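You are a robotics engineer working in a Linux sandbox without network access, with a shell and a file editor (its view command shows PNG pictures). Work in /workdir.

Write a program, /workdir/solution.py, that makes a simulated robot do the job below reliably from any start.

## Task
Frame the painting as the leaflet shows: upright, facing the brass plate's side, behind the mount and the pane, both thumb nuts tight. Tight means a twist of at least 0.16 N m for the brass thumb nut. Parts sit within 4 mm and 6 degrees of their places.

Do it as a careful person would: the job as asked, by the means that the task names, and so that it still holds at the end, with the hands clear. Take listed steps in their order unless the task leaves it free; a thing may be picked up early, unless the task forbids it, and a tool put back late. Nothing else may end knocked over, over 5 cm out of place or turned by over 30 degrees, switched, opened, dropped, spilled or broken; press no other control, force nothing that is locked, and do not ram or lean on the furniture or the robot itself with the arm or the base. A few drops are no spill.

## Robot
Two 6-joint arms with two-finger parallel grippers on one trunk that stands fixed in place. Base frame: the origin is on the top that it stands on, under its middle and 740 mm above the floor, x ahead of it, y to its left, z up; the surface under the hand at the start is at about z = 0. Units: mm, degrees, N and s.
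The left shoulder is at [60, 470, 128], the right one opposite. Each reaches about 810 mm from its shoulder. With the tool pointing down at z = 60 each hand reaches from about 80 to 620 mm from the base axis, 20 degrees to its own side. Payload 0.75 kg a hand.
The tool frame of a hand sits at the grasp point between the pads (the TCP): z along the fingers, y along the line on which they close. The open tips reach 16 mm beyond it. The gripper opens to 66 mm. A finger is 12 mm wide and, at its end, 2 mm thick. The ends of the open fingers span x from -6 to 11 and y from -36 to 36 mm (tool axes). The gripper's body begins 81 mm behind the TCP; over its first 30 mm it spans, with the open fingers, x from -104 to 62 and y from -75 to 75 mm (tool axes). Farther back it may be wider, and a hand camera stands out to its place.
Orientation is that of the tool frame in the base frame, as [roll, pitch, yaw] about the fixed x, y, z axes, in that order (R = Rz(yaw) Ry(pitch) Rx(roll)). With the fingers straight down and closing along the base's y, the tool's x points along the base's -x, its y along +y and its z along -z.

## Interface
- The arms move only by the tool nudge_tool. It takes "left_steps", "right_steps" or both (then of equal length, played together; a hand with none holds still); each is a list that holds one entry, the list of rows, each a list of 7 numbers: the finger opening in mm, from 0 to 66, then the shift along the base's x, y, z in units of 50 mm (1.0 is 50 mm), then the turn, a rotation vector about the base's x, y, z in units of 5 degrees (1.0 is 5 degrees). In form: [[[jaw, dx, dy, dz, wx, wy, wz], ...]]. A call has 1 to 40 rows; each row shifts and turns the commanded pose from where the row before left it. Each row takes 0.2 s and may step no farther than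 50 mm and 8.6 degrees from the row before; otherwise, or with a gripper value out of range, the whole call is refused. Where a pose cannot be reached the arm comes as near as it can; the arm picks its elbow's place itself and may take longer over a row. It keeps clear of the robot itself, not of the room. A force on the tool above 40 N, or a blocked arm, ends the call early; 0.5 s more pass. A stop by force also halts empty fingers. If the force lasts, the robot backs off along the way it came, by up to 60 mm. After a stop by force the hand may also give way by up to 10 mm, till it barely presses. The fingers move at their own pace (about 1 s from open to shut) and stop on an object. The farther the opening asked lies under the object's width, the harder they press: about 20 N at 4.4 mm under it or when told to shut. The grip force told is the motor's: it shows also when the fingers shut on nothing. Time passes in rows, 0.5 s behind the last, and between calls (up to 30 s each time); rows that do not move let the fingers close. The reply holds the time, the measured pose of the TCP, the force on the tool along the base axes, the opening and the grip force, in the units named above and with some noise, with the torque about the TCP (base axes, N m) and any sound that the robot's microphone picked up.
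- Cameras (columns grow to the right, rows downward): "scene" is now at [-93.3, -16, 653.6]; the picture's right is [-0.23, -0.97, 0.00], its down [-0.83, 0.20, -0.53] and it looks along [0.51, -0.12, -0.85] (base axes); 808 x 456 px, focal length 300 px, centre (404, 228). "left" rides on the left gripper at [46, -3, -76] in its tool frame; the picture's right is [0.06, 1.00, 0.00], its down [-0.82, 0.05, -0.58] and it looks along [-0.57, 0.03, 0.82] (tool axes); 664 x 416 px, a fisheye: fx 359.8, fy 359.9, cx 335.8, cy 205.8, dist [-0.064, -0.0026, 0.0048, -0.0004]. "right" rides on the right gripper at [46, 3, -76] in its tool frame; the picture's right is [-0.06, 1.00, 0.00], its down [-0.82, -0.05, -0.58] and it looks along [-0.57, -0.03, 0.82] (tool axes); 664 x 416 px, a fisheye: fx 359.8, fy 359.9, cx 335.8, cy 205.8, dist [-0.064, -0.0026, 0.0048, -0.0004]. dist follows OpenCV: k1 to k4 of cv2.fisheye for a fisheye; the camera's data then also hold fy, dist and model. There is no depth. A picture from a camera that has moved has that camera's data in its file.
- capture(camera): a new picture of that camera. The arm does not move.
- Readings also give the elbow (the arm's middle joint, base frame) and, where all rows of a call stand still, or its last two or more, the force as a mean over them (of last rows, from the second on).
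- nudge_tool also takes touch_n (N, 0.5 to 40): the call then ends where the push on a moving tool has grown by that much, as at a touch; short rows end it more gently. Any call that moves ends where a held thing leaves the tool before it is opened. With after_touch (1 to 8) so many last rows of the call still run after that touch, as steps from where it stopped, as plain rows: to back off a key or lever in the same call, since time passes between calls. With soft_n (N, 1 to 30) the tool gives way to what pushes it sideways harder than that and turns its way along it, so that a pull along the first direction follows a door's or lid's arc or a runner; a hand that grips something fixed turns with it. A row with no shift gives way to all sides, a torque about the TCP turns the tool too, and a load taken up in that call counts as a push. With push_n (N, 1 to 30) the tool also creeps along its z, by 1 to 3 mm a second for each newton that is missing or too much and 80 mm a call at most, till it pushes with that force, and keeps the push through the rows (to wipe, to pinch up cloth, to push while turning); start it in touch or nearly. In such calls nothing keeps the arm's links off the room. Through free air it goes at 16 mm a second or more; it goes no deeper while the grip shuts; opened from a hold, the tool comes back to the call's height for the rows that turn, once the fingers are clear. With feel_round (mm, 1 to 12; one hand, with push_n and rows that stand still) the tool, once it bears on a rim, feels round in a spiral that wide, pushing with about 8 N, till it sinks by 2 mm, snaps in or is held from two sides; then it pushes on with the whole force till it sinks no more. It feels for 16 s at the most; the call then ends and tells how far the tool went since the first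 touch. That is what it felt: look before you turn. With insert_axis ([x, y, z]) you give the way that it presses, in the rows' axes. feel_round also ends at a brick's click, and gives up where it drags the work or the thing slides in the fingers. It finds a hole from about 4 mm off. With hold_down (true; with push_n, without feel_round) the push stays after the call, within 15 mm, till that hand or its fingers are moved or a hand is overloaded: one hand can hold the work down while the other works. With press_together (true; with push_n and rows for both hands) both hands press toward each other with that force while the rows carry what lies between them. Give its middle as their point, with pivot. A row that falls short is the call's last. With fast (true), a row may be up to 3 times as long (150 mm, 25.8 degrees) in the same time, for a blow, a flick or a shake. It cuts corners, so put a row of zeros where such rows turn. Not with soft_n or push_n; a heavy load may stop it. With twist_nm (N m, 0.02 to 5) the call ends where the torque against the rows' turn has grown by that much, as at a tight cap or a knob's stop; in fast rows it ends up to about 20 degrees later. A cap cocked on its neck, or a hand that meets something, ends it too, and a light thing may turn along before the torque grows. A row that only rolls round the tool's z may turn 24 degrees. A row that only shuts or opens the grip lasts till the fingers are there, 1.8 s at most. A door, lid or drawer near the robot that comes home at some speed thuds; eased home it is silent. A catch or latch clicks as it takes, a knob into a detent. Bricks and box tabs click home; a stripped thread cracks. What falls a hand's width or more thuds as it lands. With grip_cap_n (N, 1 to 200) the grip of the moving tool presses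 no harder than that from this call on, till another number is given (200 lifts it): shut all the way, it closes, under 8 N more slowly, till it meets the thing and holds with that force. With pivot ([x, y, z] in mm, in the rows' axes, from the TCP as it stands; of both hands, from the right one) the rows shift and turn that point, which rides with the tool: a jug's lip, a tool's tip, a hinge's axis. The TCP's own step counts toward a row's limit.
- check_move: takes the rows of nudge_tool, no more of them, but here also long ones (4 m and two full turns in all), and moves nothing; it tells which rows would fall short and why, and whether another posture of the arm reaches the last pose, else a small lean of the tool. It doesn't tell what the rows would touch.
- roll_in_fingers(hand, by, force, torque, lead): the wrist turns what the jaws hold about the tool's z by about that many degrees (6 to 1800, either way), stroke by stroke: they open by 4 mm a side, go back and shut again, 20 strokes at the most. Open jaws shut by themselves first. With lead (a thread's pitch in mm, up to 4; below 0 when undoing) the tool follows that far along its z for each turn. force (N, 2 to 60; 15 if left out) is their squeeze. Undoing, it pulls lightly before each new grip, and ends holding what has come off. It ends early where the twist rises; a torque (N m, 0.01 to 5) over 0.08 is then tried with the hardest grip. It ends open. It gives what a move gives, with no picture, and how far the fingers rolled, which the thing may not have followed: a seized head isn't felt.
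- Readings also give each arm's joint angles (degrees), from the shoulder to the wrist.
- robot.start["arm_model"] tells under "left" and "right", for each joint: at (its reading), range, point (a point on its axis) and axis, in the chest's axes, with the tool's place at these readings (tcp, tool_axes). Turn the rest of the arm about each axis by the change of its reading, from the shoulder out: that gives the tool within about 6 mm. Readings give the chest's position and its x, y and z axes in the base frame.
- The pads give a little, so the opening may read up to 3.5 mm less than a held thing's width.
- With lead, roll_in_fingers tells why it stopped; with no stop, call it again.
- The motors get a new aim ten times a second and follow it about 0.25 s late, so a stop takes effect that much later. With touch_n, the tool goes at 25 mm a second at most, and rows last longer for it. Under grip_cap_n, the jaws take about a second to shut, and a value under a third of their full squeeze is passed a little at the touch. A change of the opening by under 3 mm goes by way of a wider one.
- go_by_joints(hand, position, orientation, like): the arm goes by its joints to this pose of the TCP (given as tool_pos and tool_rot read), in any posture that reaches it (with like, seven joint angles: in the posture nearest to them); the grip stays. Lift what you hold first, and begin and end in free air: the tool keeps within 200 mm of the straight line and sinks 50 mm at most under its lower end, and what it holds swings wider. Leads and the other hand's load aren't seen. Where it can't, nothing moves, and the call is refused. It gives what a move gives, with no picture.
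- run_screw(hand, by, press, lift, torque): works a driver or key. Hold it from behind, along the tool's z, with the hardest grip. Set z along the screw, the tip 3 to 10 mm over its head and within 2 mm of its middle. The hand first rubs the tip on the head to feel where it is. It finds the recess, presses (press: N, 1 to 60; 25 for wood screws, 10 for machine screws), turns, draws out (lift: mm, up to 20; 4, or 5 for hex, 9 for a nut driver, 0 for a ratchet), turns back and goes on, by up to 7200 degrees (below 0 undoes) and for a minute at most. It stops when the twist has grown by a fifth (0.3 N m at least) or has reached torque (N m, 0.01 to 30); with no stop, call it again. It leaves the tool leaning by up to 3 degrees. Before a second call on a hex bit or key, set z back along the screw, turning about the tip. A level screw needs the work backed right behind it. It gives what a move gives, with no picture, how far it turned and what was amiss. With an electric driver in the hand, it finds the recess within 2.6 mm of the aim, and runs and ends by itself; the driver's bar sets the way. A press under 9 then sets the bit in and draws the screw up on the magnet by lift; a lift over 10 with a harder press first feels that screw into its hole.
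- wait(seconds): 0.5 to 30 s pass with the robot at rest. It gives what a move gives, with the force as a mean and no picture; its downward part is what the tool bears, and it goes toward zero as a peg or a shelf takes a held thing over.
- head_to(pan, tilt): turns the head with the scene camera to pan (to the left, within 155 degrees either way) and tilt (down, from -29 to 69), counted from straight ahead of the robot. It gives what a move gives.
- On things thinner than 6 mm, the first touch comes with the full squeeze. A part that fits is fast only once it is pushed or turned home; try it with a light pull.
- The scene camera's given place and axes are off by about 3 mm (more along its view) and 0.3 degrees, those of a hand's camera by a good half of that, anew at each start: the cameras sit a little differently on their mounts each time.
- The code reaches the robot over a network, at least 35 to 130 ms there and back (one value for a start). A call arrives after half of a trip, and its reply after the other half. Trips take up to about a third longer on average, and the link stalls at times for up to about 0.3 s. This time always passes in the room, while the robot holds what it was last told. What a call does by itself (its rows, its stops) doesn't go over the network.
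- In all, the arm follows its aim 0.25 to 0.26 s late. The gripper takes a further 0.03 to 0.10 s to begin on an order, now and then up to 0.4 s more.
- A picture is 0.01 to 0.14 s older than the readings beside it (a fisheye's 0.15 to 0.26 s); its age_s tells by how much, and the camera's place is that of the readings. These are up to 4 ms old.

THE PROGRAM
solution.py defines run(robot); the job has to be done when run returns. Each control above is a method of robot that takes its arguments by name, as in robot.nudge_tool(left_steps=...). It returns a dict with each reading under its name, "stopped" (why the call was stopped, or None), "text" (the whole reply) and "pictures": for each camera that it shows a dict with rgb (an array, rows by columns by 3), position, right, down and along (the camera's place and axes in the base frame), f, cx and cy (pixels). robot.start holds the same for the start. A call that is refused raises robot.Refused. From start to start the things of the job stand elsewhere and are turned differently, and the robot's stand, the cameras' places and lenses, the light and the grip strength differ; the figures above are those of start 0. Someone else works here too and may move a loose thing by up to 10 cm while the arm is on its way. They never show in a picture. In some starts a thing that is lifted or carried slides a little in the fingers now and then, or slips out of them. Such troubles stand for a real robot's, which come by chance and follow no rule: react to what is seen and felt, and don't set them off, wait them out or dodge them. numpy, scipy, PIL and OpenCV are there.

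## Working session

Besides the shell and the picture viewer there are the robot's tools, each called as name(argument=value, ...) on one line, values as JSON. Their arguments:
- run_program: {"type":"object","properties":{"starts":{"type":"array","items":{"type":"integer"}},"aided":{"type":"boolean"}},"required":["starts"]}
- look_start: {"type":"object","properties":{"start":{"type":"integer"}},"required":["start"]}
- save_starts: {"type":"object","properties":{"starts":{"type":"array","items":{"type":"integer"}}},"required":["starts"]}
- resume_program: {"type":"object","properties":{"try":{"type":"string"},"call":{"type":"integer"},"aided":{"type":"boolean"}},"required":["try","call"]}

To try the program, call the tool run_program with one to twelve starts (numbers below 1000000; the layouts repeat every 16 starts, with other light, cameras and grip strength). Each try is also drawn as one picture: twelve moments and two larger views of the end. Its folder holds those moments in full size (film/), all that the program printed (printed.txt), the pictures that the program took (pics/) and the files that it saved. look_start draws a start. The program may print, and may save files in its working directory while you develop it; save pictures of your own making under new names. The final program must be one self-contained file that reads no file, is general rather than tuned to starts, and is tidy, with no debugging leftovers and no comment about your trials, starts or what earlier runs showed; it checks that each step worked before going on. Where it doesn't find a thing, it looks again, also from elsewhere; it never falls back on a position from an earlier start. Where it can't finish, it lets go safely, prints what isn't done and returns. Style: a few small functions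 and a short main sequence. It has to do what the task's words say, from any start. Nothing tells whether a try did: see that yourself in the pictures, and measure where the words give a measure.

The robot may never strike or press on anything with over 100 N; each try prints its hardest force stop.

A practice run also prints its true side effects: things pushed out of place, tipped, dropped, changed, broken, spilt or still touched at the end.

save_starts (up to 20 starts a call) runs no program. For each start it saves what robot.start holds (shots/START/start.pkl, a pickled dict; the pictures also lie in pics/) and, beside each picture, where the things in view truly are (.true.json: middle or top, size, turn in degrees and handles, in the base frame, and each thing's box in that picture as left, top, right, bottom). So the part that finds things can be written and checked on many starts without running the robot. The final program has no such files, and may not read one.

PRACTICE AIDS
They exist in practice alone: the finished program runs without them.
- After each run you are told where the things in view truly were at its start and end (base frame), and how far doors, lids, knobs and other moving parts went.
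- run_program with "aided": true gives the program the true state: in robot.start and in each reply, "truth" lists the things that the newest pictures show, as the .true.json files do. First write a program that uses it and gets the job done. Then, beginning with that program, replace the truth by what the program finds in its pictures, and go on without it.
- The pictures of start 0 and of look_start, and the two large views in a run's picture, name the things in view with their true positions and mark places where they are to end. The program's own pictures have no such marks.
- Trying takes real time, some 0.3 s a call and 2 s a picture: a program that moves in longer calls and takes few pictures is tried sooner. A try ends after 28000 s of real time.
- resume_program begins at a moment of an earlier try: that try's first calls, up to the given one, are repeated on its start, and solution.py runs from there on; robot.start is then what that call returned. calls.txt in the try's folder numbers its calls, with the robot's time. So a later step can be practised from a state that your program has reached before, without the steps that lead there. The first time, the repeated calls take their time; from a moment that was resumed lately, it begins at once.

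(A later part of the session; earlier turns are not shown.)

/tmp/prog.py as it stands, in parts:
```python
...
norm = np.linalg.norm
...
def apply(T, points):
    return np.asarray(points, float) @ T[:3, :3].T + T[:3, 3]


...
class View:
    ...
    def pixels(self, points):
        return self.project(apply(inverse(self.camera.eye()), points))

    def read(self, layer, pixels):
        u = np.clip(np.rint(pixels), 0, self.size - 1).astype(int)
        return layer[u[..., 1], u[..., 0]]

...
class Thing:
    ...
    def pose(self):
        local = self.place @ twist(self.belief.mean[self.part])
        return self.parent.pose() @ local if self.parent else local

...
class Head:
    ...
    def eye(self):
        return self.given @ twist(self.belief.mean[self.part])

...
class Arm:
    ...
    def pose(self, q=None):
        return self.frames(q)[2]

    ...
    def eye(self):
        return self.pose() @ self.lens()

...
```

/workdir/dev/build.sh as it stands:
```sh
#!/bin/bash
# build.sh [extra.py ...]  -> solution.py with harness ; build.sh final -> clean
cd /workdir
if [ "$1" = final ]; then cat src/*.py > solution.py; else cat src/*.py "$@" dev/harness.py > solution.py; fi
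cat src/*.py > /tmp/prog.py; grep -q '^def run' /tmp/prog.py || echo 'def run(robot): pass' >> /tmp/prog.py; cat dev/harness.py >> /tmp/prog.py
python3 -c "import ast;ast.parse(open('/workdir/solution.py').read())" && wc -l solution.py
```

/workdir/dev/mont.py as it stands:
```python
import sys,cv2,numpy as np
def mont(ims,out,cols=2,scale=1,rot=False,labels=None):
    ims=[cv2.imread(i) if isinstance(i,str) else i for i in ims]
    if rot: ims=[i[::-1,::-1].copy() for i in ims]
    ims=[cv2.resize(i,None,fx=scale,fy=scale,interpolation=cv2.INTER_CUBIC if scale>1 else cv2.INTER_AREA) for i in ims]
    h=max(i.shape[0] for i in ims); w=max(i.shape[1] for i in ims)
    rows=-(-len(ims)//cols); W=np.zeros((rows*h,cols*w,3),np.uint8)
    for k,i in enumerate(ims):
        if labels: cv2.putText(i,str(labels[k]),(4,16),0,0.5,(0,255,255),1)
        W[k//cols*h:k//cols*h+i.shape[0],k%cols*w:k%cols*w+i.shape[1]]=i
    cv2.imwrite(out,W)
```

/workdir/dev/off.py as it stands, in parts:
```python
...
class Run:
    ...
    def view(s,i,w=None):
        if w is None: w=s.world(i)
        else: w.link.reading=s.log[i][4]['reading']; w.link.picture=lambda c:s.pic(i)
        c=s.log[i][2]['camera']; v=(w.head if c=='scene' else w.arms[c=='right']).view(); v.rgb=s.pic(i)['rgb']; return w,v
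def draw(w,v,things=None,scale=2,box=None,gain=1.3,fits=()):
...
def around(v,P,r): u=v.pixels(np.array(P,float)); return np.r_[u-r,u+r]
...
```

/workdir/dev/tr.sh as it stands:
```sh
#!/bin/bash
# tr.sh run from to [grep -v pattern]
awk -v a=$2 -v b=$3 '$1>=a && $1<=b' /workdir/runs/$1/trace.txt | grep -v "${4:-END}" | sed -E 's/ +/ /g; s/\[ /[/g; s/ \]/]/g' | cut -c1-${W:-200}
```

run_program(starts=[101,102])

```text
start 101: the program ran to its end; ended at 500 s after 276 calls; force stops 0; side effects: none; picture: runs/015_start101/film.png
truly, at the start (base frame, mm): grooved frame side middle [196.0, -71.0, 52.0], turned -19.0 degrees; grooved frame side middle [118.0, -69.0, 52.0], turned 17.0 degrees; wheat field painting middle [209.0, 314.0, 65.0], turned -83.0 degrees; cream window mount middle [318.0, 326.0, 65.0], turned -83.0 degrees; clear pane middle [264.0, 320.0, 65.0], turned -83.0 degrees; frame top rail middle [394.0, -237.0, 11.0], turned 90.0 degrees; brass thumb nut middle [335.0, -177.0, 11.0], turned 82.0 degrees; brass thumb nut middle [331.0, -315.0, 11.0], turned 78.0 degrees; slate plinth middle [330.0, 100.0, 83.0], turned -90.0 degrees; slotted block middle [264.0, 320.0, 15.0], turned -83.0 degrees; leaflet middle [584.0, -268.0, 133.0], turned -78.0 degrees
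truly, at the end (base frame, mm): grooved frame side middle [330.0, 17.0, 88.0], turned -92.0 degrees; grooved frame side middle [330.0, 183.0, 88.0], turned 92.0 degrees; wheat field painting middle [339.0, 100.0, 87.0], turned -90.0 degrees; cream window mount middle [330.0, 101.0, 87.0], turned -90.0 degrees; clear pane middle [321.0, 99.0, 87.0], turned -90.0 degrees; frame top rail middle [394.0, -237.0, 11.0], turned 90.0 degrees; brass thumb nut middle [335.0, -177.0, 11.0], turned 82.0 degrees; brass thumb nut middle [331.0, -315.0, 11.0], turned 78.0 degrees; slotted block middle [264.0, 320.0, 15.0], turned -83.0 degrees; leaflet middle [584.0, -268.0, 133.0], turned -78.0 degrees
left side: the side is not where it was
pane: no arm can bring the pane to its place
pane: no arm can bring the pane to its place
pane: no arm can bring the pane to its place
pane: no arm can bring the pane to its place
pane: no arm can bring the pane to its place
pane: no arm can bring the pane to its place
pane: no arm can bring the pane to its place
Not done: pane, top rail, right thumb nut, left thumb nut.

start 102: the program ran to its end; ended at 1197 s after 638 calls; force stops 0; side effects: none; picture: runs/015_start102/film.png
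truly, at the start (base frame, mm): grooved frame side middle [167.0, 50.0, 52.0], turned -55.0 degrees; grooved frame side middle [142.0, -76.0, 52.0], turned 122.0 degrees; wheat field painting middle [340.0, 364.0, 65.0], turned -93.0 degrees; cream window mount middle [450.0, 357.0, 65.0], turned -93.0 degrees; clear pane middle [395.0, 360.0, 65.0], turned -93.0 degrees; frame top rail middle [369.0, -136.0, 11.0], turned 80.0 degrees; brass thumb nut middle [325.0, -276.0, 11.0], turned 31.0 degrees; brass thumb nut middle [215.0, -340.0, 11.0], turned -113.0 degrees; leaflet middle [566.0, -252.0, 133.0], turned -89.0 degrees; slotted block middle [395.0, 360.0, 15.0], turned -93.0 degrees; slate plinth middle [280.0, 100.0, 83.0], turned -90.0 degrees
truly, at the end (base frame, mm): grooved frame side middle [277.0, 14.0, 88.0], turned -91.0 degrees; grooved frame side middle [281.0, 179.0, 88.0], turned 89.0 degrees; wheat field painting middle [288.0, 96.0, 87.0], turned -91.0 degrees; cream window mount middle [279.0, 97.0, 87.0], turned -91.0 degrees; clear pane middle [269.0, 97.0, 87.0], turned -91.0 degrees; frame top rail middle [279.0, 96.0, 145.0], turned 89.0 degrees; brass thumb nut middle [278.0, 9.0, 166.0], turned -151.0 degrees; brass thumb nut middle [280.0, 181.0, 166.0], turned 170.0 degrees; slotted block middle [395.0, 360.0, 15.0], turned -93.0 degrees; leaflet middle [566.0, -252.0, 133.0], turned -89.0 degrees
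The painting is framed.
```

```bash
cd /workdir; ls runs/015_start101 runs/015_start101/pics | tail -20; tail -22 runs/015_start101/calls.txt | cut -c1-200; cat dev/off.py dev/show.py dev/resume.py dev/ed.py
```

```text
287_right.json
287_right.png
290_right.json
290_right.png
291_left.json
291_left.png
296_scene.json
296_scene.png
298_scene.json
298_scene.png
300_scene.json
300_scene.png
302_scene.json
302_scene.png
304_scene.json
304_scene.png
306_scene.json
306_scene.png
308_scene.json
308_scene.png
255 470.9 s nudge_tool
256 471.0 s capture
257 473.1 s nudge_tool
258 475.5 s nudge_tool
259 475.6 s capture
260 475.6 s capture
261 482.4 s nudge_tool
262 489.4 s nudge_tool
263 490.4 s head_to
264 490.5 s capture
265 492.0 s head_to
266 492.1 s capture
267 493.6 s head_to
268 493.7 s capture
269 495.2 s head_to
270 495.3 s capture
271 496.8 s head_to
272 496.9 s capture
273 498.4 s head_to
274 498.5 s capture
275 500.0 s head_to
276 500.1 s capture
import sys,pickle,glob,json,time; sys.path[:0]=['/tmp','/workdir/dev']
import prog; from prog import *; from prog import _restore,_pp
from mont import mont
def truth(start):
    T=json.load(open(f'/workdir/shots/{start%16}/pics/000_scene.true.json'))['things']; return [(t['name'].split()[-1],tpose(t)) for t in T]
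def tpose(t):
    n=t['name'].split()[-1]; x,y,_=t['centre']; P=shift(x,y,t['foot_top_z'][0])@turn('z',t['yaw']+(0 if n=='side' else 90))
    return P@shift({'side':4,'leaflet':-96.5}.get(n,0))
class Run:
    def __init__(s,name):
        s.dir=glob.glob(f'/workdir/runs/{name}')[0]; s.log={e[0]:e for e in pickle.load(open(s.dir+'/log.pkl','rb'))}
        s.startno=int(s.dir.split('start')[1].split('_')[0]); s.start=pickle.load(open('/workdir/shots/0/start.pkl','rb'))
        s.caps=[i for i,e in s.log.items() if e[1]=='capture']
        s.files=[f for f in sorted(glob.glob(s.dir+'/pics/*.png'),key=lambda f:int(f.split('/')[-1].split('_')[0])) if not f.split('/')[-1].startswith('000')][-len(s.caps):]
    def pic(s,i):
        e=s.log[i]; p=dict(e[3]['pictures'][e[2]['camera']]); p['rgb']=cv2.imread(s.files[s.caps.index(i)])[...,::-1].copy(); return p
    def world(s,i):
        w=World(s); st=s.log[i][4]; _restore(w,st); w.link.reading=st['reading']
        w.link.picture=lambda c:s.pic(i); return w
    def view(s,i,w=None):
        if w is None: w=s.world(i)
        else: w.link.reading=s.log[i][4]['reading']; w.link.picture=lambda c:s.pic(i)
        c=s.log[i][2]['camera']; v=(w.head if c=='scene' else w.arms[c=='right']).view(); v.rgb=s.pic(i)['rgb']; return w,v
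def draw(w,v,things=None,scale=2,box=None,gain=1.3,fits=()):
    im=cv2.resize(np.clip(v.rgb[...,::-1]*gain,0,255).astype(np.uint8),None,fx=scale,fy=scale,interpolation=cv2.INTER_CUBIC)
    F=[]
    for t in (w.known() if things is None else things):
        F.append(Fit(v,t.shape,inverse(v.camera.eye())@t.pose(),np.eye(6),w.screens(v,[t])))
    for f in F+list(fits):
        for u in f.edges(f.pose)[0]: cv2.circle(im,tuple(np.rint(((u+.5)*scale-.5)*16).astype(int).tolist()),12,(0,255,0) if f in F else (255,0,255),-1,cv2.LINE_AA,4)
    if box is not None: b=(np.maximum(box,0)*scale).astype(int); im=im[b[1]:b[3],b[0]:b[2]]
    return im.copy()
def around(v,P,r): u=v.pixels(np.array(P,float)); return np.r_[u-r,u+r]
pp=_pp
from off import *
# show.py run scale radius focus-index calls...
R=Run(sys.argv[1]); sc=float(sys.argv[2]); r=int(sys.argv[3]); k=int(sys.argv[4]); ims=[]
for i in map(int,sys.argv[5:]):
    w,v=R.view(i); t=w.things[k]
    nxt=[j for j in R.log if j>i and R.log[j][1]!='nudge_tool'][0]
    f=w.fit(v,t)
    box=around(v,apply(t.pose(),np.mean(t.shape.hull[0],0)),r) if r else None
    im=draw(w,v,[x for x in w.known() if x is not t and x is not w.leaflet],sc,box,1.5,[f])
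    ims.append(im if v.camera is w.head else im[::-1,::-1].copy())
mont(ims,'../pics/a.png',max(1,min(len(ims),int(1400/ims[0].shape[1]))),labels=sys.argv[5:])
# resume.py RUN CALL > x_state.py : embeds the world's state at that (non-move) call
import sys,pickle,base64,zlib
log={e[0]:e for e in pickle.load(open(f'/workdir/runs/{sys.argv[1]}/log.pkl','rb'))}; n=int(sys.argv[2]); s=log[n][4]
s['reading']=None
print(f'''
def _resumed(robot):
    import base64, zlib, pickle
    world = World(robot); _restore(world, pickle.loads(zlib.decompress(base64.b64decode({base64.b64encode(zlib.compress(pickle.dumps(s)))!r})))); _N[0] = {n}
    return world
''')

def sub(path, old, new, every=False):
    import glob
    path = glob.glob('/workdir/src/' + path + '_*.py')[0] if len(path) == 1 else '/workdir/' + path
    s = open(path).read()
    assert old in s, (path, old)
    assert every or s.count(old) == 1, (path, old, s.count(old))
    open(path, 'w').write(s.replace(old, new))
def block(path, start, end, new):
    """replace from start marker up to (not including) end marker"""
    import glob
    path = glob.glob('/workdir/src/' + path + '_*.py')[0] if len(path) == 1 else '/workdir/' + path
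    s = open(path).read()
    assert s.count(start) == 1, (start, s.count(start))
    i = s.index(start); j = s.index(end, i + 1) if end else len(s)
    open(path, 'w').write(s[:i] + new + s[j:])
```

View /workdir/runs/015_start101/film.png

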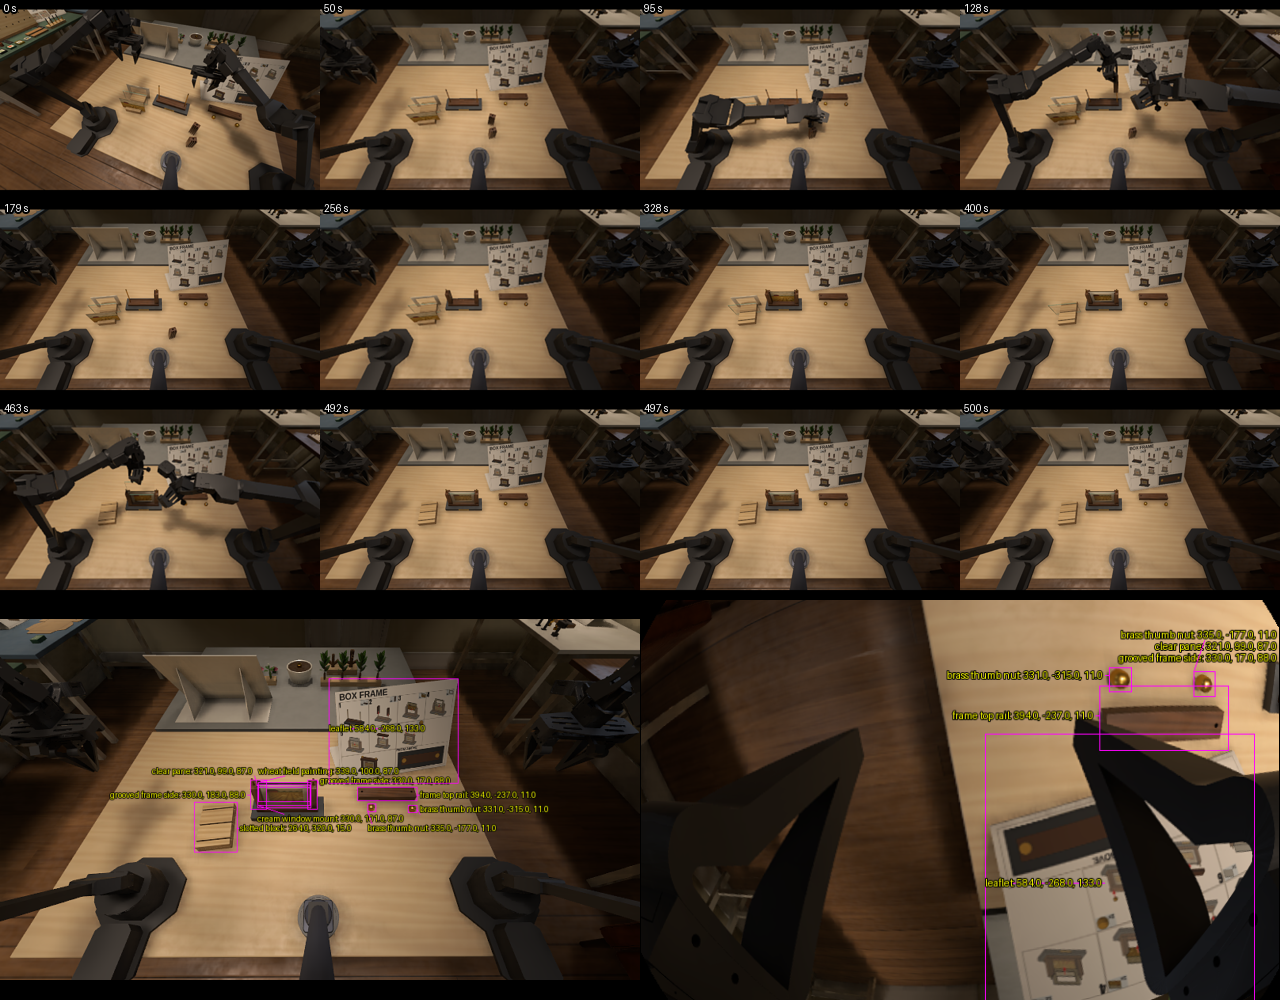

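```bash
cd /workdir && python3 -c "
import cv2,numpy as np
d='runs/015_start101/pics/'
ims=[np.clip(cv2.imread(d+f)*1.6,0,255).astype(np.uint8)[::-1,::-1] for f in ('287_right.png','290_right.png','291_left.png')]
ims=[cv2.resize(i,None,fx=1.0,fy=1.0) for i in ims]
cv2.imwrite('pics/a.png',np.vstack([np.hstack(ims[:2]),np.hstack([ims[2],ims[2]*0])]))"
```

```text
(no output)
```

View /workdir/pics/a.png

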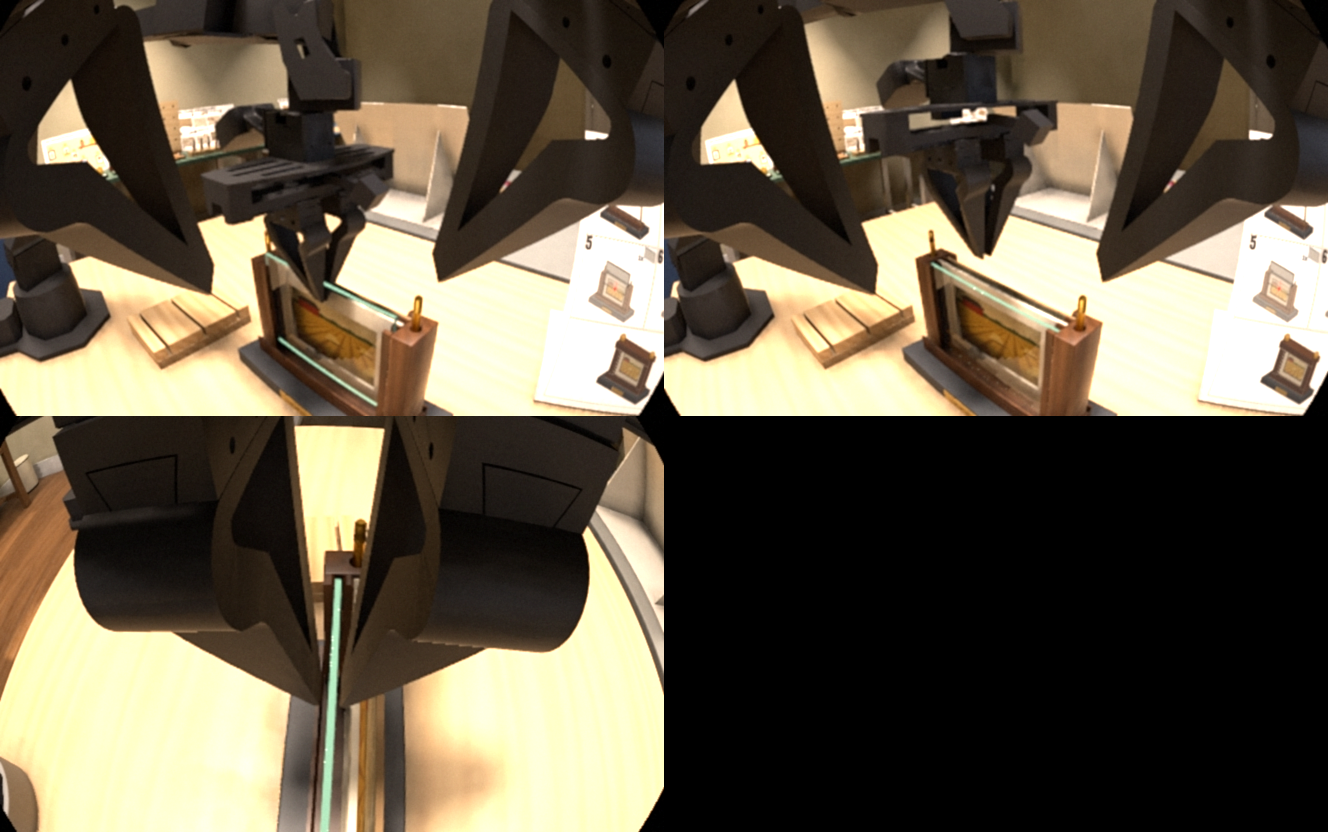

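```bash
cd /workdir/dev && ./build.sh >/dev/null; cat scan.py; python3 scan.py '01[234]_*' | cut -c1-260
```

```text
# scan.py 'glob' : slides in hand, sounds, enter retries, troubles
import sys,glob,re,pickle,numpy as np
for d in sorted(glob.glob('/workdir/runs/'+sys.argv[1])):
    last={}; out=[]; ups=[]; n=0
    for l in open(d+'/trace.txt'):
        m=re.match(r'(\d+) +\> pick \w+ (.*?)\[',l)
        if m: last={}; g=np.array(re.search(r'grip\[(.*?)\]',l)[1].replace('|','').split(),float)
        m=re.match(r'(\d+) += (\w+) (.*?)\[.*inhand \[(.*?)\]',l)
        if m:
            v=np.array(m[4].replace('|','').split(),float)
            if m[2]=='False': out.append(f'{m[1]}:{m[3]} unseen')
            if m[3] in last:
                dv=(v-last[m[3]]+180)%360-180
                if abs(dv[:3]).max()>2.5 or abs(dv[3:]).max()>2.5: out.append(f'{m[1]}:{m[3]}{dv.round().astype(int).tolist()}'.replace(' ',''))
            last[m[3]]=v
        if '> line_up' in l: n+=1
        if '< insert' in l: ups.append(n); n=0
        if 'TROUBLE' in l: out.append(l.strip()[:90])
    for e in pickle.load(open(d+'/log.pkl','rb')):
        for k in e[3]:
            if 'sound' in k or 'heard' in k: out.append(f'{e[0]}:{k}={e[3][k]}')
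    print(d.split('/')[-1],''.join(map(str,ups)),*out)
012_start16 11111111 123:painting3[0,0,5,0,0,0] 228:toprail6[-1,0,5,0,0,0] 409:thumbnut10[2,0,0,0,0,-150]
012_start17 111111 152 TROUBLE the mount is not where it was 157 TROUBLE the mount is not where it was 164 TROUBLE the mount is not where it was 169 TROUBLE the mount is not where it was 174 TROUBLE the mount is not where it was 179 TROUBLE the mount is not wh
012_start18 112311 426 TROUBLE the right arm was stopped: stopped in row 36 (right hand): the held thing left 435 TROUBLE the thumb nut is not where it was 474 TROUBLE the plinth is not where it was 478:thumbnut10[-1,0,3,0,0,0] 479 TROUBLE the right arm was st
012_start20 111115 86:side7[0,0,3,0,0,0] 103:side7[20,1,-6,0,10,-180] 145:painting3[0,0,4,0,0,0] 173 TROUBLE the mount is not where it was 178 TROUBLE the mount is not where it was 183 TROUBLE the mount is not where it was 190 TROUBLE the mount is not where it
012_start24 11112112 431:thumbnut9[4,0,1,10,17,-2]
012_start26 311231 280:pane5[3,0,0,1,0,0] 353:thumbnut9[1,0,0,0,0,150] 564 TROUBLE the thumb nut does not get tight 583:thumbnut9[-4,0,0,11,-17,-62] 584 TROUBLE the right arm was stopped: stopped in row 5 (right hand): the held thing left  626:thumbnut10[1,0,0
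012_start27 11221111 188:mount4[3,0,-1,2,0,0] 227:pane5[-2,0,7,-1,0,0] 241:pane5[1,0,3,-1,0,0] 396 TROUBLE the thumb nut is not where it was 435:thumbnut9[0,0,2,0,0,180]
012_start29 22225111 149:painting3[-7,0,-1,-3,0,0] 152:painting3[-2,0,0,-3,0,0] 198:mount4[-3,0,0,-2,0,0] 307:pane5 unseen 514:thumbnut9[-1,0,1,0,0,-60]
013_start17 11111111 277:thumbnut9[0,0,-4,0,0,-150] 520:thumbnut10[0,0,0,0,0,-150]
013_start18 11111111 217:pane5[-2,0,4,-2,0,0] 464:thumbnut9[2,0,-3,0,0,-180]
013_start26 11112212 340:thumbnut10[-2,0,2,0,0,-150] 521:thumbnut9[1,0,3,0,0,-150]
013_start32 11211111 72 TROUBLE the side is not where it was 129:painting3[0,0,7,0,0,0] 142:painting3[3,0,-1,1,0,0] 226:pane5[1,0,7,0,0,0] 462:thumbnut10[-1,0,-2,0,0,-180]
013_start38 11112111 80:side8[0,0,4,0,0,0] 155:mount4[0,0,5,-1,0,0] 206:pane5[-3,0,0,-2,0,0] 466:thumbnut9[2,0,-3,0,0,-150]
013_start45 31111311 147:painting3[-5,0,-2,0,0,0] 240:pane5 unseen 502:thumbnut9[0,0,-2,0,0,-120]
014_start13 1 43 TROUBLE the right arm was stopped in row 9 (right hand): the held thing left the tool;  120 TROUBLE the part is not to be found 154 TROUBLE the part is not to be found 188 TROUBLE the part is not to be found 222 TROUBLE the part is not to be f
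014_start15 11111112 118:painting3[-3,0,0,-1,0,0] 316:thumbnut10[1,0,0,0,0,180]
014_start19 1111121 44:side7[1,0,5,0,0,0] 162:mount4[-2,-1,-3,2,0,0] 219 TROUBLE the top rail is not where it was 321 TROUBLE the right arm was stopped in row 30 (right hand): the held thing left the tool 352 TROUBLE the thumb nut is not where it was 381 TROUB
014_start21 11121113 160:mount4[1,-1,5,-1,0,0] 166:mount4[-5,-1,0,3,0,0] 245:toprail6[-2,0,5,0,1,-1] 298:thumbnut10[0,0,2,0,0,180] 369:thumbnut9[0,0,-1,0,0,-150]
014_start23 11111211 42:side8[2,0,10,0,1,0] 311:thumbnut10[1,0,-1,0,0,-180] 315:thumbnut10[0,0,3,0,0,0] 375:thumbnut9[0,0,-3,0,0,180] 379:thumbnut9[0,0,3,0,0,0]
014_start25 11111111 207:pane5 unseen 230:toprail6[1,0,5,0,0,0] 325:thumbnut9[2,0,3,20,0,0]
014_start28 11113111 158:mount4[-1,1,-3,0,0,0] 203:pane5[4,0,-1,3,0,0] 347:thumbnut9[0,0,0,0,0,180]
014_start30 111111 67 TROUBLE the side is not where it was 72 TROUBLE the side is not where it was 77 TROUBLE the side is not where it was 82 TROUBLE the side is not where it was 180:mount4[0,1,7,0,1,0] 219:pane5[0,0,4,0,0,0] 257:toprail6[1,0,3,0,0,0] 289 TROU
014_start31 11413111 122:painting3[-2,0,6,0,0,0] 130:painting3[6,0,-2,4,0,0] 143:painting3[3,0,-1,2,0,0] 243:pane5[0,0,7,0,0,0] 400:thumbnut10[0,0,-1,0,0,-150]
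014_start33 11211111 39 TROUBLE the right arm was stopped in row 9 (right hand): the held thing left the tool;  158:painting3[6,0,0,4,0,0] 234:pane5[0,0,4,0,0,0] 248:pane5 unseen 320:thumbnut9[0,0,-4,0,0,-150] 388:thumbnut10[1,0,1,0,0,-180]
014_start34 11112112 86:side8[4,0,3,0,3,0] 256:toprail6[-1,0,10,0,0,0] 352:thumbnut10[0,0,-2,0,0,-150]
014_start36 11113111 47:side8[1,0,4,0,2,0] 101:side7[20,1,-4,0,10,-180] 232:pane5[0,0,5,0,0,0] 238:pane5[-9,0,-1,6,0,0] 342:thumbnut10[0,0,0,0,0,-180] 408:thumbnut9[1,0,2,0,0,-150]
```

```bash
cd /workdir && grep -n "search side\|< search.*side\|> pick" runs/014_start30/trace.txt | cut -c1-170 | head -24
```

```text
18:8 < search q0.85 side7[183.4 -227.1 -0.0 | -0.0 0.0 54.4]
20:8 < search q0.78 side8[178.0 -79.9 -0.0 | -0.0 -0.0 -7.4]
84:30 > pick  right side7[177.6 -231.2 -0.0 | -0.0 0.0 54.3] grip[0.5 0.0 94.0 | 180.0 0.0 180.0] 35
90:32 < search q0.60 side7[177.4 -232.3 -0.2 | -0.0 0.0 56.4]
191:65 > pick  right side8[172.4 -84.6 -0.1 | 0.0 0.0 -4.4] grip[-4.1 0.0 94.6 | 180.0 28.0 180.0] 35
197:67 < search q0.58 side8[164.5 -83.8 -0.2 | 0.0 0.0 176.1]
228:70 > pick  left side8[164.7 -83.9 -0.2 | 0.0 0.0 175.9] grip[-3.2 0.0 94.7 | 180.0 20.0 -0.0] 35
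234:72 < search q0.65 side8[172.5 -83.9 -0.0 | -0.0 -0.0 -4.6]
265:75 > pick  right side8[172.4 -84.0 0.0 | -0.0 -0.0 -4.9] grip[-4.1 0.0 94.6 | 180.0 28.0 180.0] 35
271:77 < search q0.66 side8[164.7 -83.3 -0.2 | -0.0 -0.0 176.0]
302:80 > pick  left side8[164.9 -83.4 -0.2 | 0.0 0.0 175.8] grip[-4.9 0.0 94.5 | 180.0 10.0 -0.0] 35
308:82 < search q0.68 side8[172.6 -83.9 0.0 | -0.0 0.0 -4.8]
339:85 > pick  right side8[172.6 -84.0 0.0 | -0.0 -0.0 -5.0] grip[-4.1 0.0 94.6 | 180.0 28.0 180.0] 35
345:87 < search q0.67 side8[172.6 -83.8 -0.1 | 0.0 -0.0 -3.8]
449:126 > pick  left painting3[159.6 306.0 14.6 | 0.3 -0.3 -7.8] grip[-0.0 -1.9 101.5 | 180.0 10.0 90.0] 35
549:163 > pick  left mount4[268.3 291.3 14.1 | 0.2 0.5 -7.7] grip[-0.0 -1.9 101.5 | 180.0 10.0 90.0] 35
652:203 > pick  left pane5[213.9 298.0 14.5 | 0.1 -0.0 -8.1] grip[-0.0 -1.9 101.5 | 180.0 10.0 90.0] 35
750:241 > pick  right top rail6[294.9 -253.4 -1.2 | 0.0 -0.1 160.7] grip[-0.0 -1.9 22.0 | 180.0 10.0 90.0] 35
840:278 > pick  right thumb nut9[352.6 -404.1 -0.1 | 0.0 0.0 -47.3] grip[-0.0 0.0 19.5 | 180.0 0.0 150.0] 35
883:294 > pick  right thumb nut9[329.3 -435.7 -0.0 | -0.0 -0.0 -160.0] grip[-0.0 -0.0 19.5 | -180.0 0.0 -90.0] 35
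1072:387 > pick  right thumb nut9[129.3 -60.6 0.0 | 0.0 0.0 -119.9] grip[0.0 0.0 19.5 | 180.0 0.0 30.0] 35
1256:475 > pick  right thumb nut9[129.5 -60.9 0.0 | 0.0 0.0 -119.7] grip[0.0 -0.0 19.5 | 180.0 0.0 -30.0] 35
1437:560 > pick  right thumb nut9[129.6 -59.8 0.0 | 0.0 0.0 180.0] grip[0.0 0.0 19.5 | 180.0 0.0 90.0] 35
1624:651 > pick  right thumb nut9[128.6 -60.4 0.0 | 0.0 0.0 60.3] grip[-0.0 -0.0 19.5 | -180.0 0.0 -150.0] 35
```

```bash
cd /workdir/dev && python3 show.py 014_start30 2 110 8 67 72 77 87 && grep -n "^8[0-9] \|^9[0-9] " ../runs/014_start30/trace.txt | grep TRUE | cut -c1-200 | head -5
```

```text
283:80    = True leaflet1[402.8 -391.1 0.9 | -0.2 0.2 -0.6] mid [ 499.3 -392.    17.1] TRUE [498.0, -391.0, 133.0] -91 0 Q h.83 h.84
286:80    = True block2[214.3 298.5 0.0 | 0.0 0.0 -8.0] mid [214.3 298.5  15. ] TRUE [219.0, 297.0, 15.0] -98 0 Q h.86 h.86
289:80    = True top rail6[294.9 -253.3 -0.9 | 0.0 -0.1 160.6] mid [ 294.9 -253.3    9.6] TRUE [299.0, -253.0, 11.0] 71 0 Q h.93 h.94
292:80    = True side8[164.9 -83.4 -0.2 | 0.0 0.0 175.8] mid [168.9 -83.7  51.8] TRUE [173.0, -84.0, 52.0] -5 0 Q h.75 h.78
295:80    = True thumb nut9[352.6 -403.8 -0.1 | 0.0 0.0 -43.2] mid [ 352.6 -403.8   10.4] TRUE [357.0, -404.0, 11.0] -93 0 Q h.82 h.81
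```

View /workdir/pics/a.png

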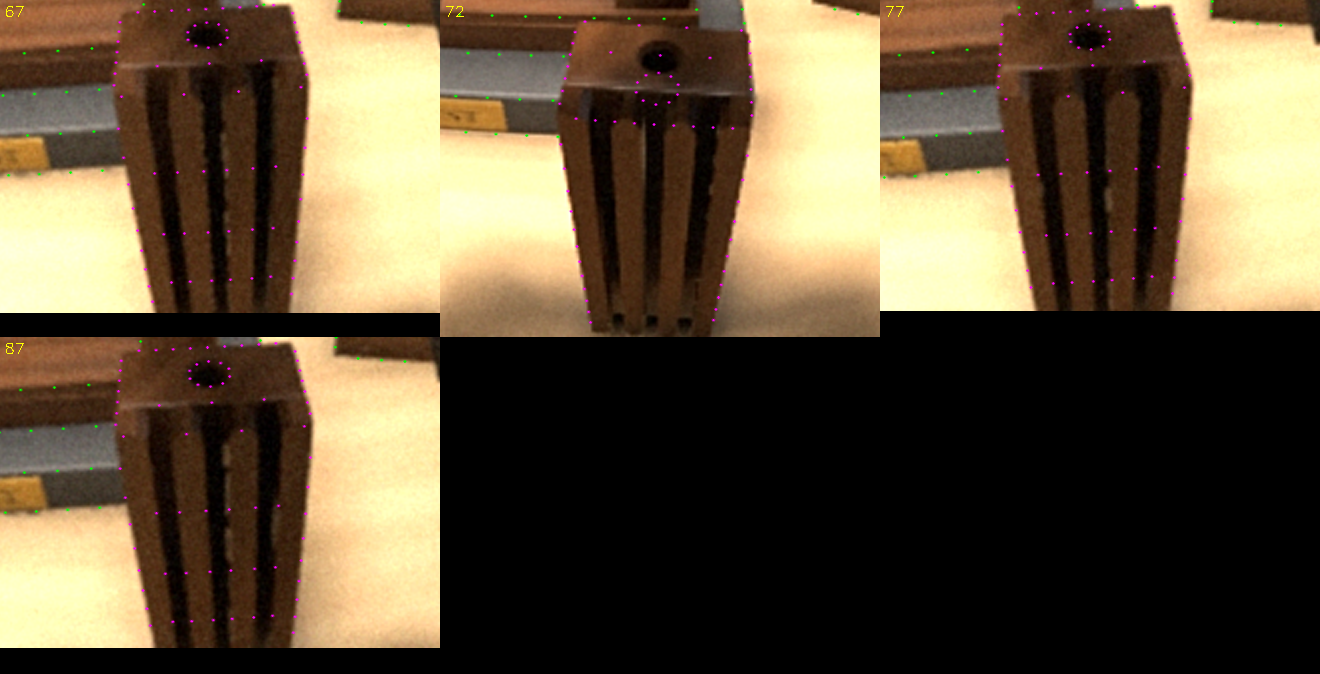

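```bash
cd /workdir/dev && W=200 bash -c 'cd ..; dev/tr.sh 014_start30 278 312 "fits\|leaflet\|block\|plinth"' | cut -c1-210; python3 show.py 014_start30 3 60 9 280 282 296 298
```

```text
278 capture scene
278 = True thumb nut9[352.6 -404.1 -0.1 | 0.0 0.0 -47.3] mid [352.6 -404.1 10.4] TRUE [357.0, -404.0, 11.0] -93 0 Q h.82 h.82
278 confirm True thumb nut 0.99
278 = True thumb nut10[142.7 -368.0 -0.2 | 0.0 -0.0 -59.2] mid [142.7 -368. 10.3] TRUE [147.0, -367.0, 11.0] -129 0 Q h.78 h.78
278 confirm True thumb nut 1.00
278 > choose right thumb nut
278 < choose (1.70 right grip[-0.0 0.0 19.5 | 180.0 0.0 150.0] 2)
278 > choose right thumb nut
278 < choose (7.69 right grip[0.0 3.1 19.0 | -180.0 -20.0 -90.0] [290.0 -180.0 0.0 | 0.0 0.0 -120.0])
278 > pick right thumb nut9[352.6 -404.1 -0.1 | 0.0 0.0 -47.3] grip[-0.0 0.0 19.5 | 180.0 0.0 150.0] 35
279 move r 19 t 582.10 [352.2 -404.0 78.1 | 179.7 0.0 102.6] lag [-0.04 -0.52 -0.06 -0.12 0.54 0.13] w 66.00 Tz -0.01 
280 capture right
280 = True thumb nut9[352.9 -404.7 -0.4 | -0.0 -0.0 -47.6] mid [352.9 -404.7 10.1] TRUE [357.0, -404.0, 11.0] -93 0 Q r.68 r.73
280 confirm True thumb nut 1.00
281 move r 5 t 583.90 [352.5 -404.4 55.4 | 180.0 0.0 102.4] lag [0.21 -0.24 -0.13 -0.14 0.55 0.25] w 48.00 Tz 0.01 
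282 capture right
282 = True thumb nut9[352.9 -405.5 -0.4 | -0.0 -0.0 -52.1] mid [352.9 -405.5 10.1] TRUE [357.0, -404.0, 11.0] -93 0 Q r.58 r.63
282 confirm True thumb nut 1.00
283 move r 8 t 586.40 [352.2 -405.8 21.9 | -179.9 -0.0 98.2] lag [0.04 -0.23 -0.05 0.02 0.53 -0.44] w 48.00 Tz -0.05 
284 move r 3 t 587.50 [351.9 -406.0 21.0 | -179.8 0.0 98.1] lag [-0.13 -0.24 -0. 0.04 0.66 -0.23] w 48.00 Tz -0.03 
285 move r 3 t 588.70 [351.6 -406.0 20.0 | -179.7 0.0 98.0] lag [-0.12 -0.04 -0.02 -0.11 0.67 -0.16] w 48.00 Tz -0.05 
286 move r 3 t 589.90 [351.6 -406.0 20.0 | -179.7 0.0 98.0] lag [-0.12 0. -0.02 -0.11 0.67 -0.16] w 48.00 Tz -0.02 
287 move r 3 t 591.00 [353.6 -405.1 19.8 | 179.7 0.1 97.5] lag [0.02 0.03 0.01 -0.19 -0.03 0.53] w 48.00 Tz 0.03 
288 move r 3 t 592.60 [353.7 -405.1 19.7 | 179.7 0.1 97.5] lag [0.01 0.06 -0. -0.19 -0.01 0.4] w 22.90 Tz 0.00 
289 move r 9 t 595.00 [354.8 -404.1 54.9 | 179.6 0.2 97.6] lag [0.23 1.63 0.61 -0.4 -0.17 0.67] w 0.00 Tz 0.01 
289 TROUBLE the fingers do not hold the thumb nut
289 > fill right thumb nut
289 > free_hands right thumb nut
289 > forget thumb nut9[355.0 -404.4 34.9 | 0.3 -0.3 -52.4]
289 < forget None thumb nut9
290 move r 3 t 596.30 [355.0 -404.0 55.4 | 179.5 0.1 97.6] lag [0.16 1.54 0.61 -0.28 -0.18 0.55] w 12.10 Tz -0.03 
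291 move r 8 t 598.60 [356.1 -403.7 98.9 | 179.1 0.1 97.5] lag [0.2 1.42 0.61 -0.36 -0.16 0.67] w 12.10 Tz -0.02 
291 < free_hands None
292 move r 19 t 603.00 [260.1 -486.5 303.0 | 179.7 0.1 174.6] lag [0.05 0.94 0.8 0.27 -0.21 0.53] w 12.10 Tz 0.01 
293 head_to {'pan': 0, 'tilt': 55} None 
294 capture scene
294 = True thumb nut10[142.7 -368.2 -0.2 | 0.0 -0.0 -59.3] mid [142.7 -368.2 10.3] TRUE [147.0, -367.0, 11.0] -129 0 Q h.78 h.78
294 confirm True thumb nut 1.00
294 > search thumb nut9
294 < search q0.80 thumb nut9[329.3 -435.7 -0.0 | -0.0 -0.0 -160.0]
294 > choose right thumb nut
294 < choose (1.70 right grip[-0.0 -0.0 19.5 | -180.0 0.0 -90.0] 0)
294 > choose right thumb nut
294 < choose (7.67 right grip[0.0 3.1 19.0 | -180.0 -20.0 -90.0] [290.0 -180.0 0.0 | 0.0 0.0 -120.0])
294 > pick right thumb nut9[329.3 -435.7 -0.0 | -0.0 -0.0 -160.0] grip[-0.0 -0.0 19.5 | -180.0 0.0 -90.0] 35
295 move r 18 t 613.50 [328.8 -435.3 74.9 | 179.7 0.2 110.0] lag [0.05 -0.24 0.28 -0.01 -0.11 0.16] w 66.00 Tz 0.02 
296 capture right
296 = True thumb nut9[328.3 -435.3 0.2 | -0.0 0.0 -156.5] mid [328.3 -435.3 10.7] TRUE [332.0, -434.0, 11.0] 5 180 Q r.66 r.71
296 confirm True thumb nut 0.99
297 move r 5 t 615.30 [327.3 -435.6 55.3 | 179.7 0.1 113.4] lag [-0. -0.54 0.27 -0.06 0.07 0.18] w 48.00 Tz -0.01 
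298 capture right
298 = True thumb nut9[328.2 -435.4 0.2 | -0.0 -0.0 -154.5] mid [328.2 -435.4 10.7] TRUE [332.0, -434.0, 11.0] 5 180 Q r.61 r.61
298 confirm True thumb nut 1.00
299 move r 8 t 617.80 [327.9 -435.3 22.5 | 179.7 -0.2 115.5] lag [-0.13 -0.39 0.07 0.32 0.2 -0.38] w 48.00 Tz 0.01 
300 move r 3 t 619.00 [327.4 -435.1 21.5 | 179.9 -0.2 115.5] lag [-0.18 -0.36 0.1 0.36 0.41 -0.43] w 48.00 Tz -0.01 
301 move r 3 t 620.20 [327.3 -435.1 21.4 | 179.9 -0.2 115.5] lag [-0.17 -0.36 0.13 0.36 0.38 -0.43] w 48.00 Tz 0.02 
302 move r 3 t 621.40 [328.4 -435.4 20.1 | 179.7 0.2 115.5] lag [0.01 -0.13 0.17 -0.13 -0.14 0.17] w 48.00 Tz -0.02 
303 move r 3 t 622.90 [328.3 -435.4 20.0 | 179.7 0.2 115.5] lag [-0.01 -0.08 0.2 -0.08 -0.11 0.11] w 22.90 Tz 0.00 
304 move r 8 t 625.10 [328.5 -435.3 53.4 | -180.0 0.3 115.2] lag [0.09 1.75 0.74 -0.28 -0.22 0.56] w 22.90 Tz 0.08 
305 capture right
306 capture scene
306 = True thumb nut9[328.5 -435.2 34.2 | 0.0 -0.0 -154.7] mid [328.5 -435.2 44.7] TRUE [332.0, -434.0, 43.0] 4 180 inhand [0.2 0.1 19.2 | 179.7 0.0 -90.0] Q r.64 h.38 r.65 h.40 h.44 r.53
306 < pick None thumb nut9[328.5 -435.2 34.2 | 0.0 -0.0 -154.7]
306 > insert thumb nut9[328.5 -435.2 34.2 | 0.0 -0.0 -154.7] right thumb nut 0
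307 move r 32 t 632.90 [277.0 -84.2 199.2 | 179.9 0.4 -90.1] lag [-0.09 0.54 0.39 -0.04 -0.03 0.23] w 22.90 Tz 0.04 
308 move l 32 t 639.90 [167.8 48.1 282.1 | -179.5 35.7 130.3] lag [0.3 -0.1 1.26 -0.64 -0.09 0.24] w 66.00 Tz -0.04 
309 capture left
310 capture right
310 = True thumb nut9[276.4 -83.6 181.1 | 0.2 -0.0 0.1] mid [276.4 -83.6 191.6] TRUE [281.0, -84.0, 189.0] 159 180 inhand [0.6 0.1 18.5 | 179.7 0.1 -90.1] Q l.53 r.64 l.62 r.61 r.65 l.56
310 > line_up thumb nut9[276.4 -83.6 181.1 | 0.2 -0.0 0.1] (left right)
311 move r 4 t 642.40 [276.6 -86.5 190.3 | -179.9 0.9 -90.1] lag [-0. 2.58 0.11 0.05 0.06 0.06] w 22.90 Tz 0.00 
312 move r 3 t 643.60 [276.3 -86.8 190.1 | -179.9 1.0 -90.2] lag [-0.25 2.45 0.37 0.23 -0.14 -0.07] w 22.90 Tz -0.02 
```

View /workdir/pics/a.png

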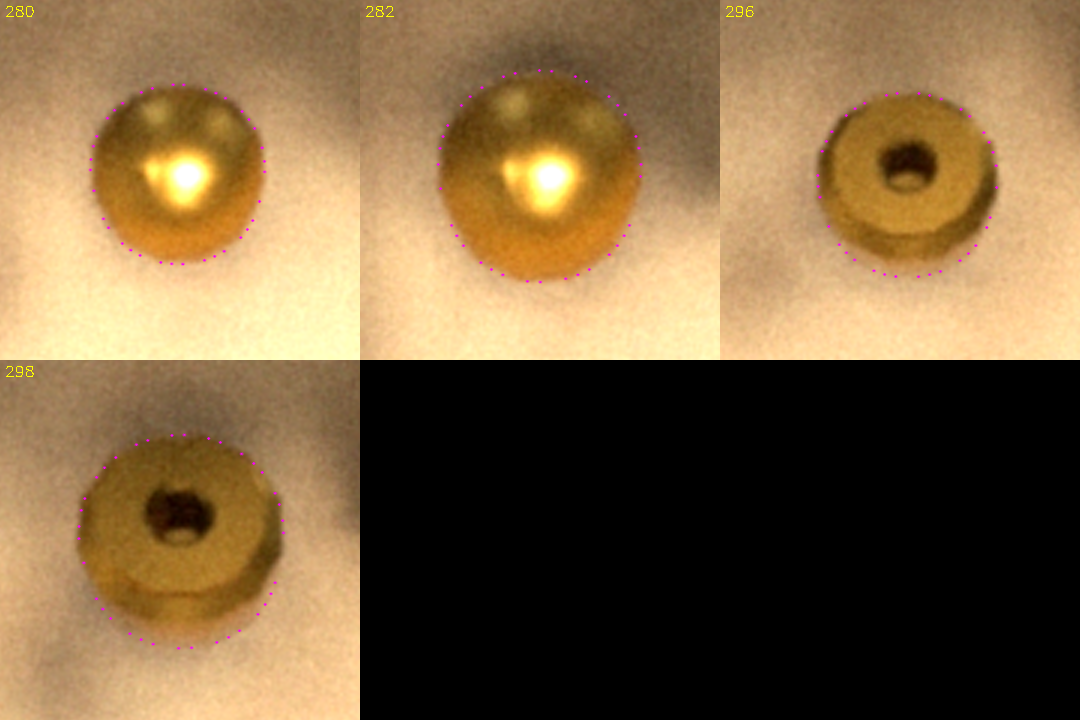

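```bash
cd /workdir && for d in runs/01[34]_*; do grep -B1 "> holds.* pane" $d/trace.txt | grep "= " | sed "s|^|${d#runs/} |" | sed 's/pane5\[[^]]*\]//' | cut -c1-190; done; grep -n "capture" runs/013_start17/trace.txt | tail -4;  grep -n "capture" runs/014_start13/trace.txt | sed -n 12,22p; tail -3 runs/014_start13/printed.txt
```

```text
013_start17 214    = True  mid [319.4 104.2  87.5] TRUE [320.0, 100.0, 87.0] -90 0 Q r.52 l.34 r.53 l.34 l.33 r.53
013_start18 221    = True  mid [320.4 -51.1  87.7] TRUE [320.0, -50.0, 87.0] -90 0 Q r.50 l.42 r.53 l.39 l.36 r.53
013_start26 249    = True  mid [320.  101.4  87.8] TRUE [321.0, 100.0, 87.0] -90 0 Q r.47 l.39 r.49 l.41 l.47 r.43
013_start32 244    = True  mid [318.5  54.3  88. ] TRUE [320.0, 49.0, 87.0] -90 0 Q r.58 l.28 r.60 l.30 l.36 r.60
013_start38 226    = True  mid [272.9 100.8  87.6] TRUE [270.0, 100.0, 87.0] -90 0 Q r.45 l.45 r.46 l.45 l.37 r.46
013_start45 246    = True  mid [214.8  52.4  87.9] TRUE [220.0, 49.0, 87.0] -90 0 Q r.46 l.40 r.47 l.39 l.37 r.47
014_start15 209    = True  mid [269.5   1.4  87.6] TRUE [271.0, 1.0, 87.0] -90 0 Q r.57 l.38 r.58 l.43 l.46 r.53
014_start19 213    = True  mid [270.1   0.6  87.7] TRUE [271.0, 0.0, 87.0] -90 0 Q r.57 l.31 r.59 l.31 l.37 r.59
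014_start21 227    = True  mid [319.8 102.2  87.8] TRUE [321.0, 99.0, 87.0] -90 0 Q r.51 l.39 r.53 l.43 l.45 r.43
014_start23 219    = True  mid [316.2 103.   87.4] TRUE [321.0, 100.0, 87.0] -90 0 Q r.51 l.36 r.50 l.36 l.36 r.50
014_start25 213    = True  mid [266.3   0.2  87.4] TRUE [271.0, 1.0, 87.0] -90 0 Q r.44 l.25 r.46 l.33 l.33 r.46
014_start28 238    = True  mid [264.2   2.4  87.8] TRUE [271.0, 1.0, 87.0] -90 0 Q r.55 l.29 r.58 l.32 l.31 r.58
014_start30 237    = True  mid [265.9   1.   87.7] TRUE [270.0, 1.0, 87.0] -90 0 Q r.48 l.36 r.50 l.34 l.39 r.50
014_start31 293    = True  mid [268.1   1.   87.5] TRUE [270.0, 1.0, 87.0] -90 0 Q r.51 l.34 r.54 l.28 l.33 r.54
014_start33 254    = True  mid [320.5 104.   87.6] TRUE [321.0, 100.0, 87.0] -90 0 Q r.46 l.36 r.48 l.33 l.36 r.48
014_start34 235    = True  mid [320.7 -49.1  87.7] TRUE [320.0, -50.0, 87.0] -90 0 Q r.54 l.46 r.55 l.46 l.47 r.54
014_start36 273    = True  mid [322.7 101.6  87.5] TRUE [320.0, 100.0, 87.0] -90 0 Q r.42 l.46 r.44 l.40 l.48 r.42
1332:661 capture right
1333:662 capture left
1355:675 capture right
1356:676 capture left
55:30 capture scene
86:32 capture right
92:34 capture right
103:41 capture right
104:42 capture scene
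122:49 capture scene
150:51 capture right
156:53 capture right
164:57 capture right
165:58 capture scene
173:61 capture left
left side: the part is not to be found
Not done: left side, painting, mount, pane, top rail, right thumb nut, left thumb nut.
calls 358 cpu 150 troubles 9
```

```bash
cd /workdir/dev && cat > t_nutside.py <<'E'
from off import *
ims=[]
for name in ('013_start17','013_start18','013_start26','013_start38'):
    R=Run(name)
    for i in R.caps[-2:]:
        w,v=R.view(i)
        for t in w.nuts:
            c=apply(t.pose(),(0,0,10)); d=norm(c-v.camera.eye()[:3,3]); u=v.pixels(c)
            r=int(20*360/d)
            if (u>r).all() and (u<v.size-r).all() and v.read(v.free,u):
                im=draw(w,v,[t],150/r,around(v,c,r),1.3)[::-1,::-1].copy(); ims.append(cv2.resize(im,(300,300)))
mont(ims[:8],'../pics/a.png',4)
E
python3 t_nutside.py
```

```text
(no output)
```

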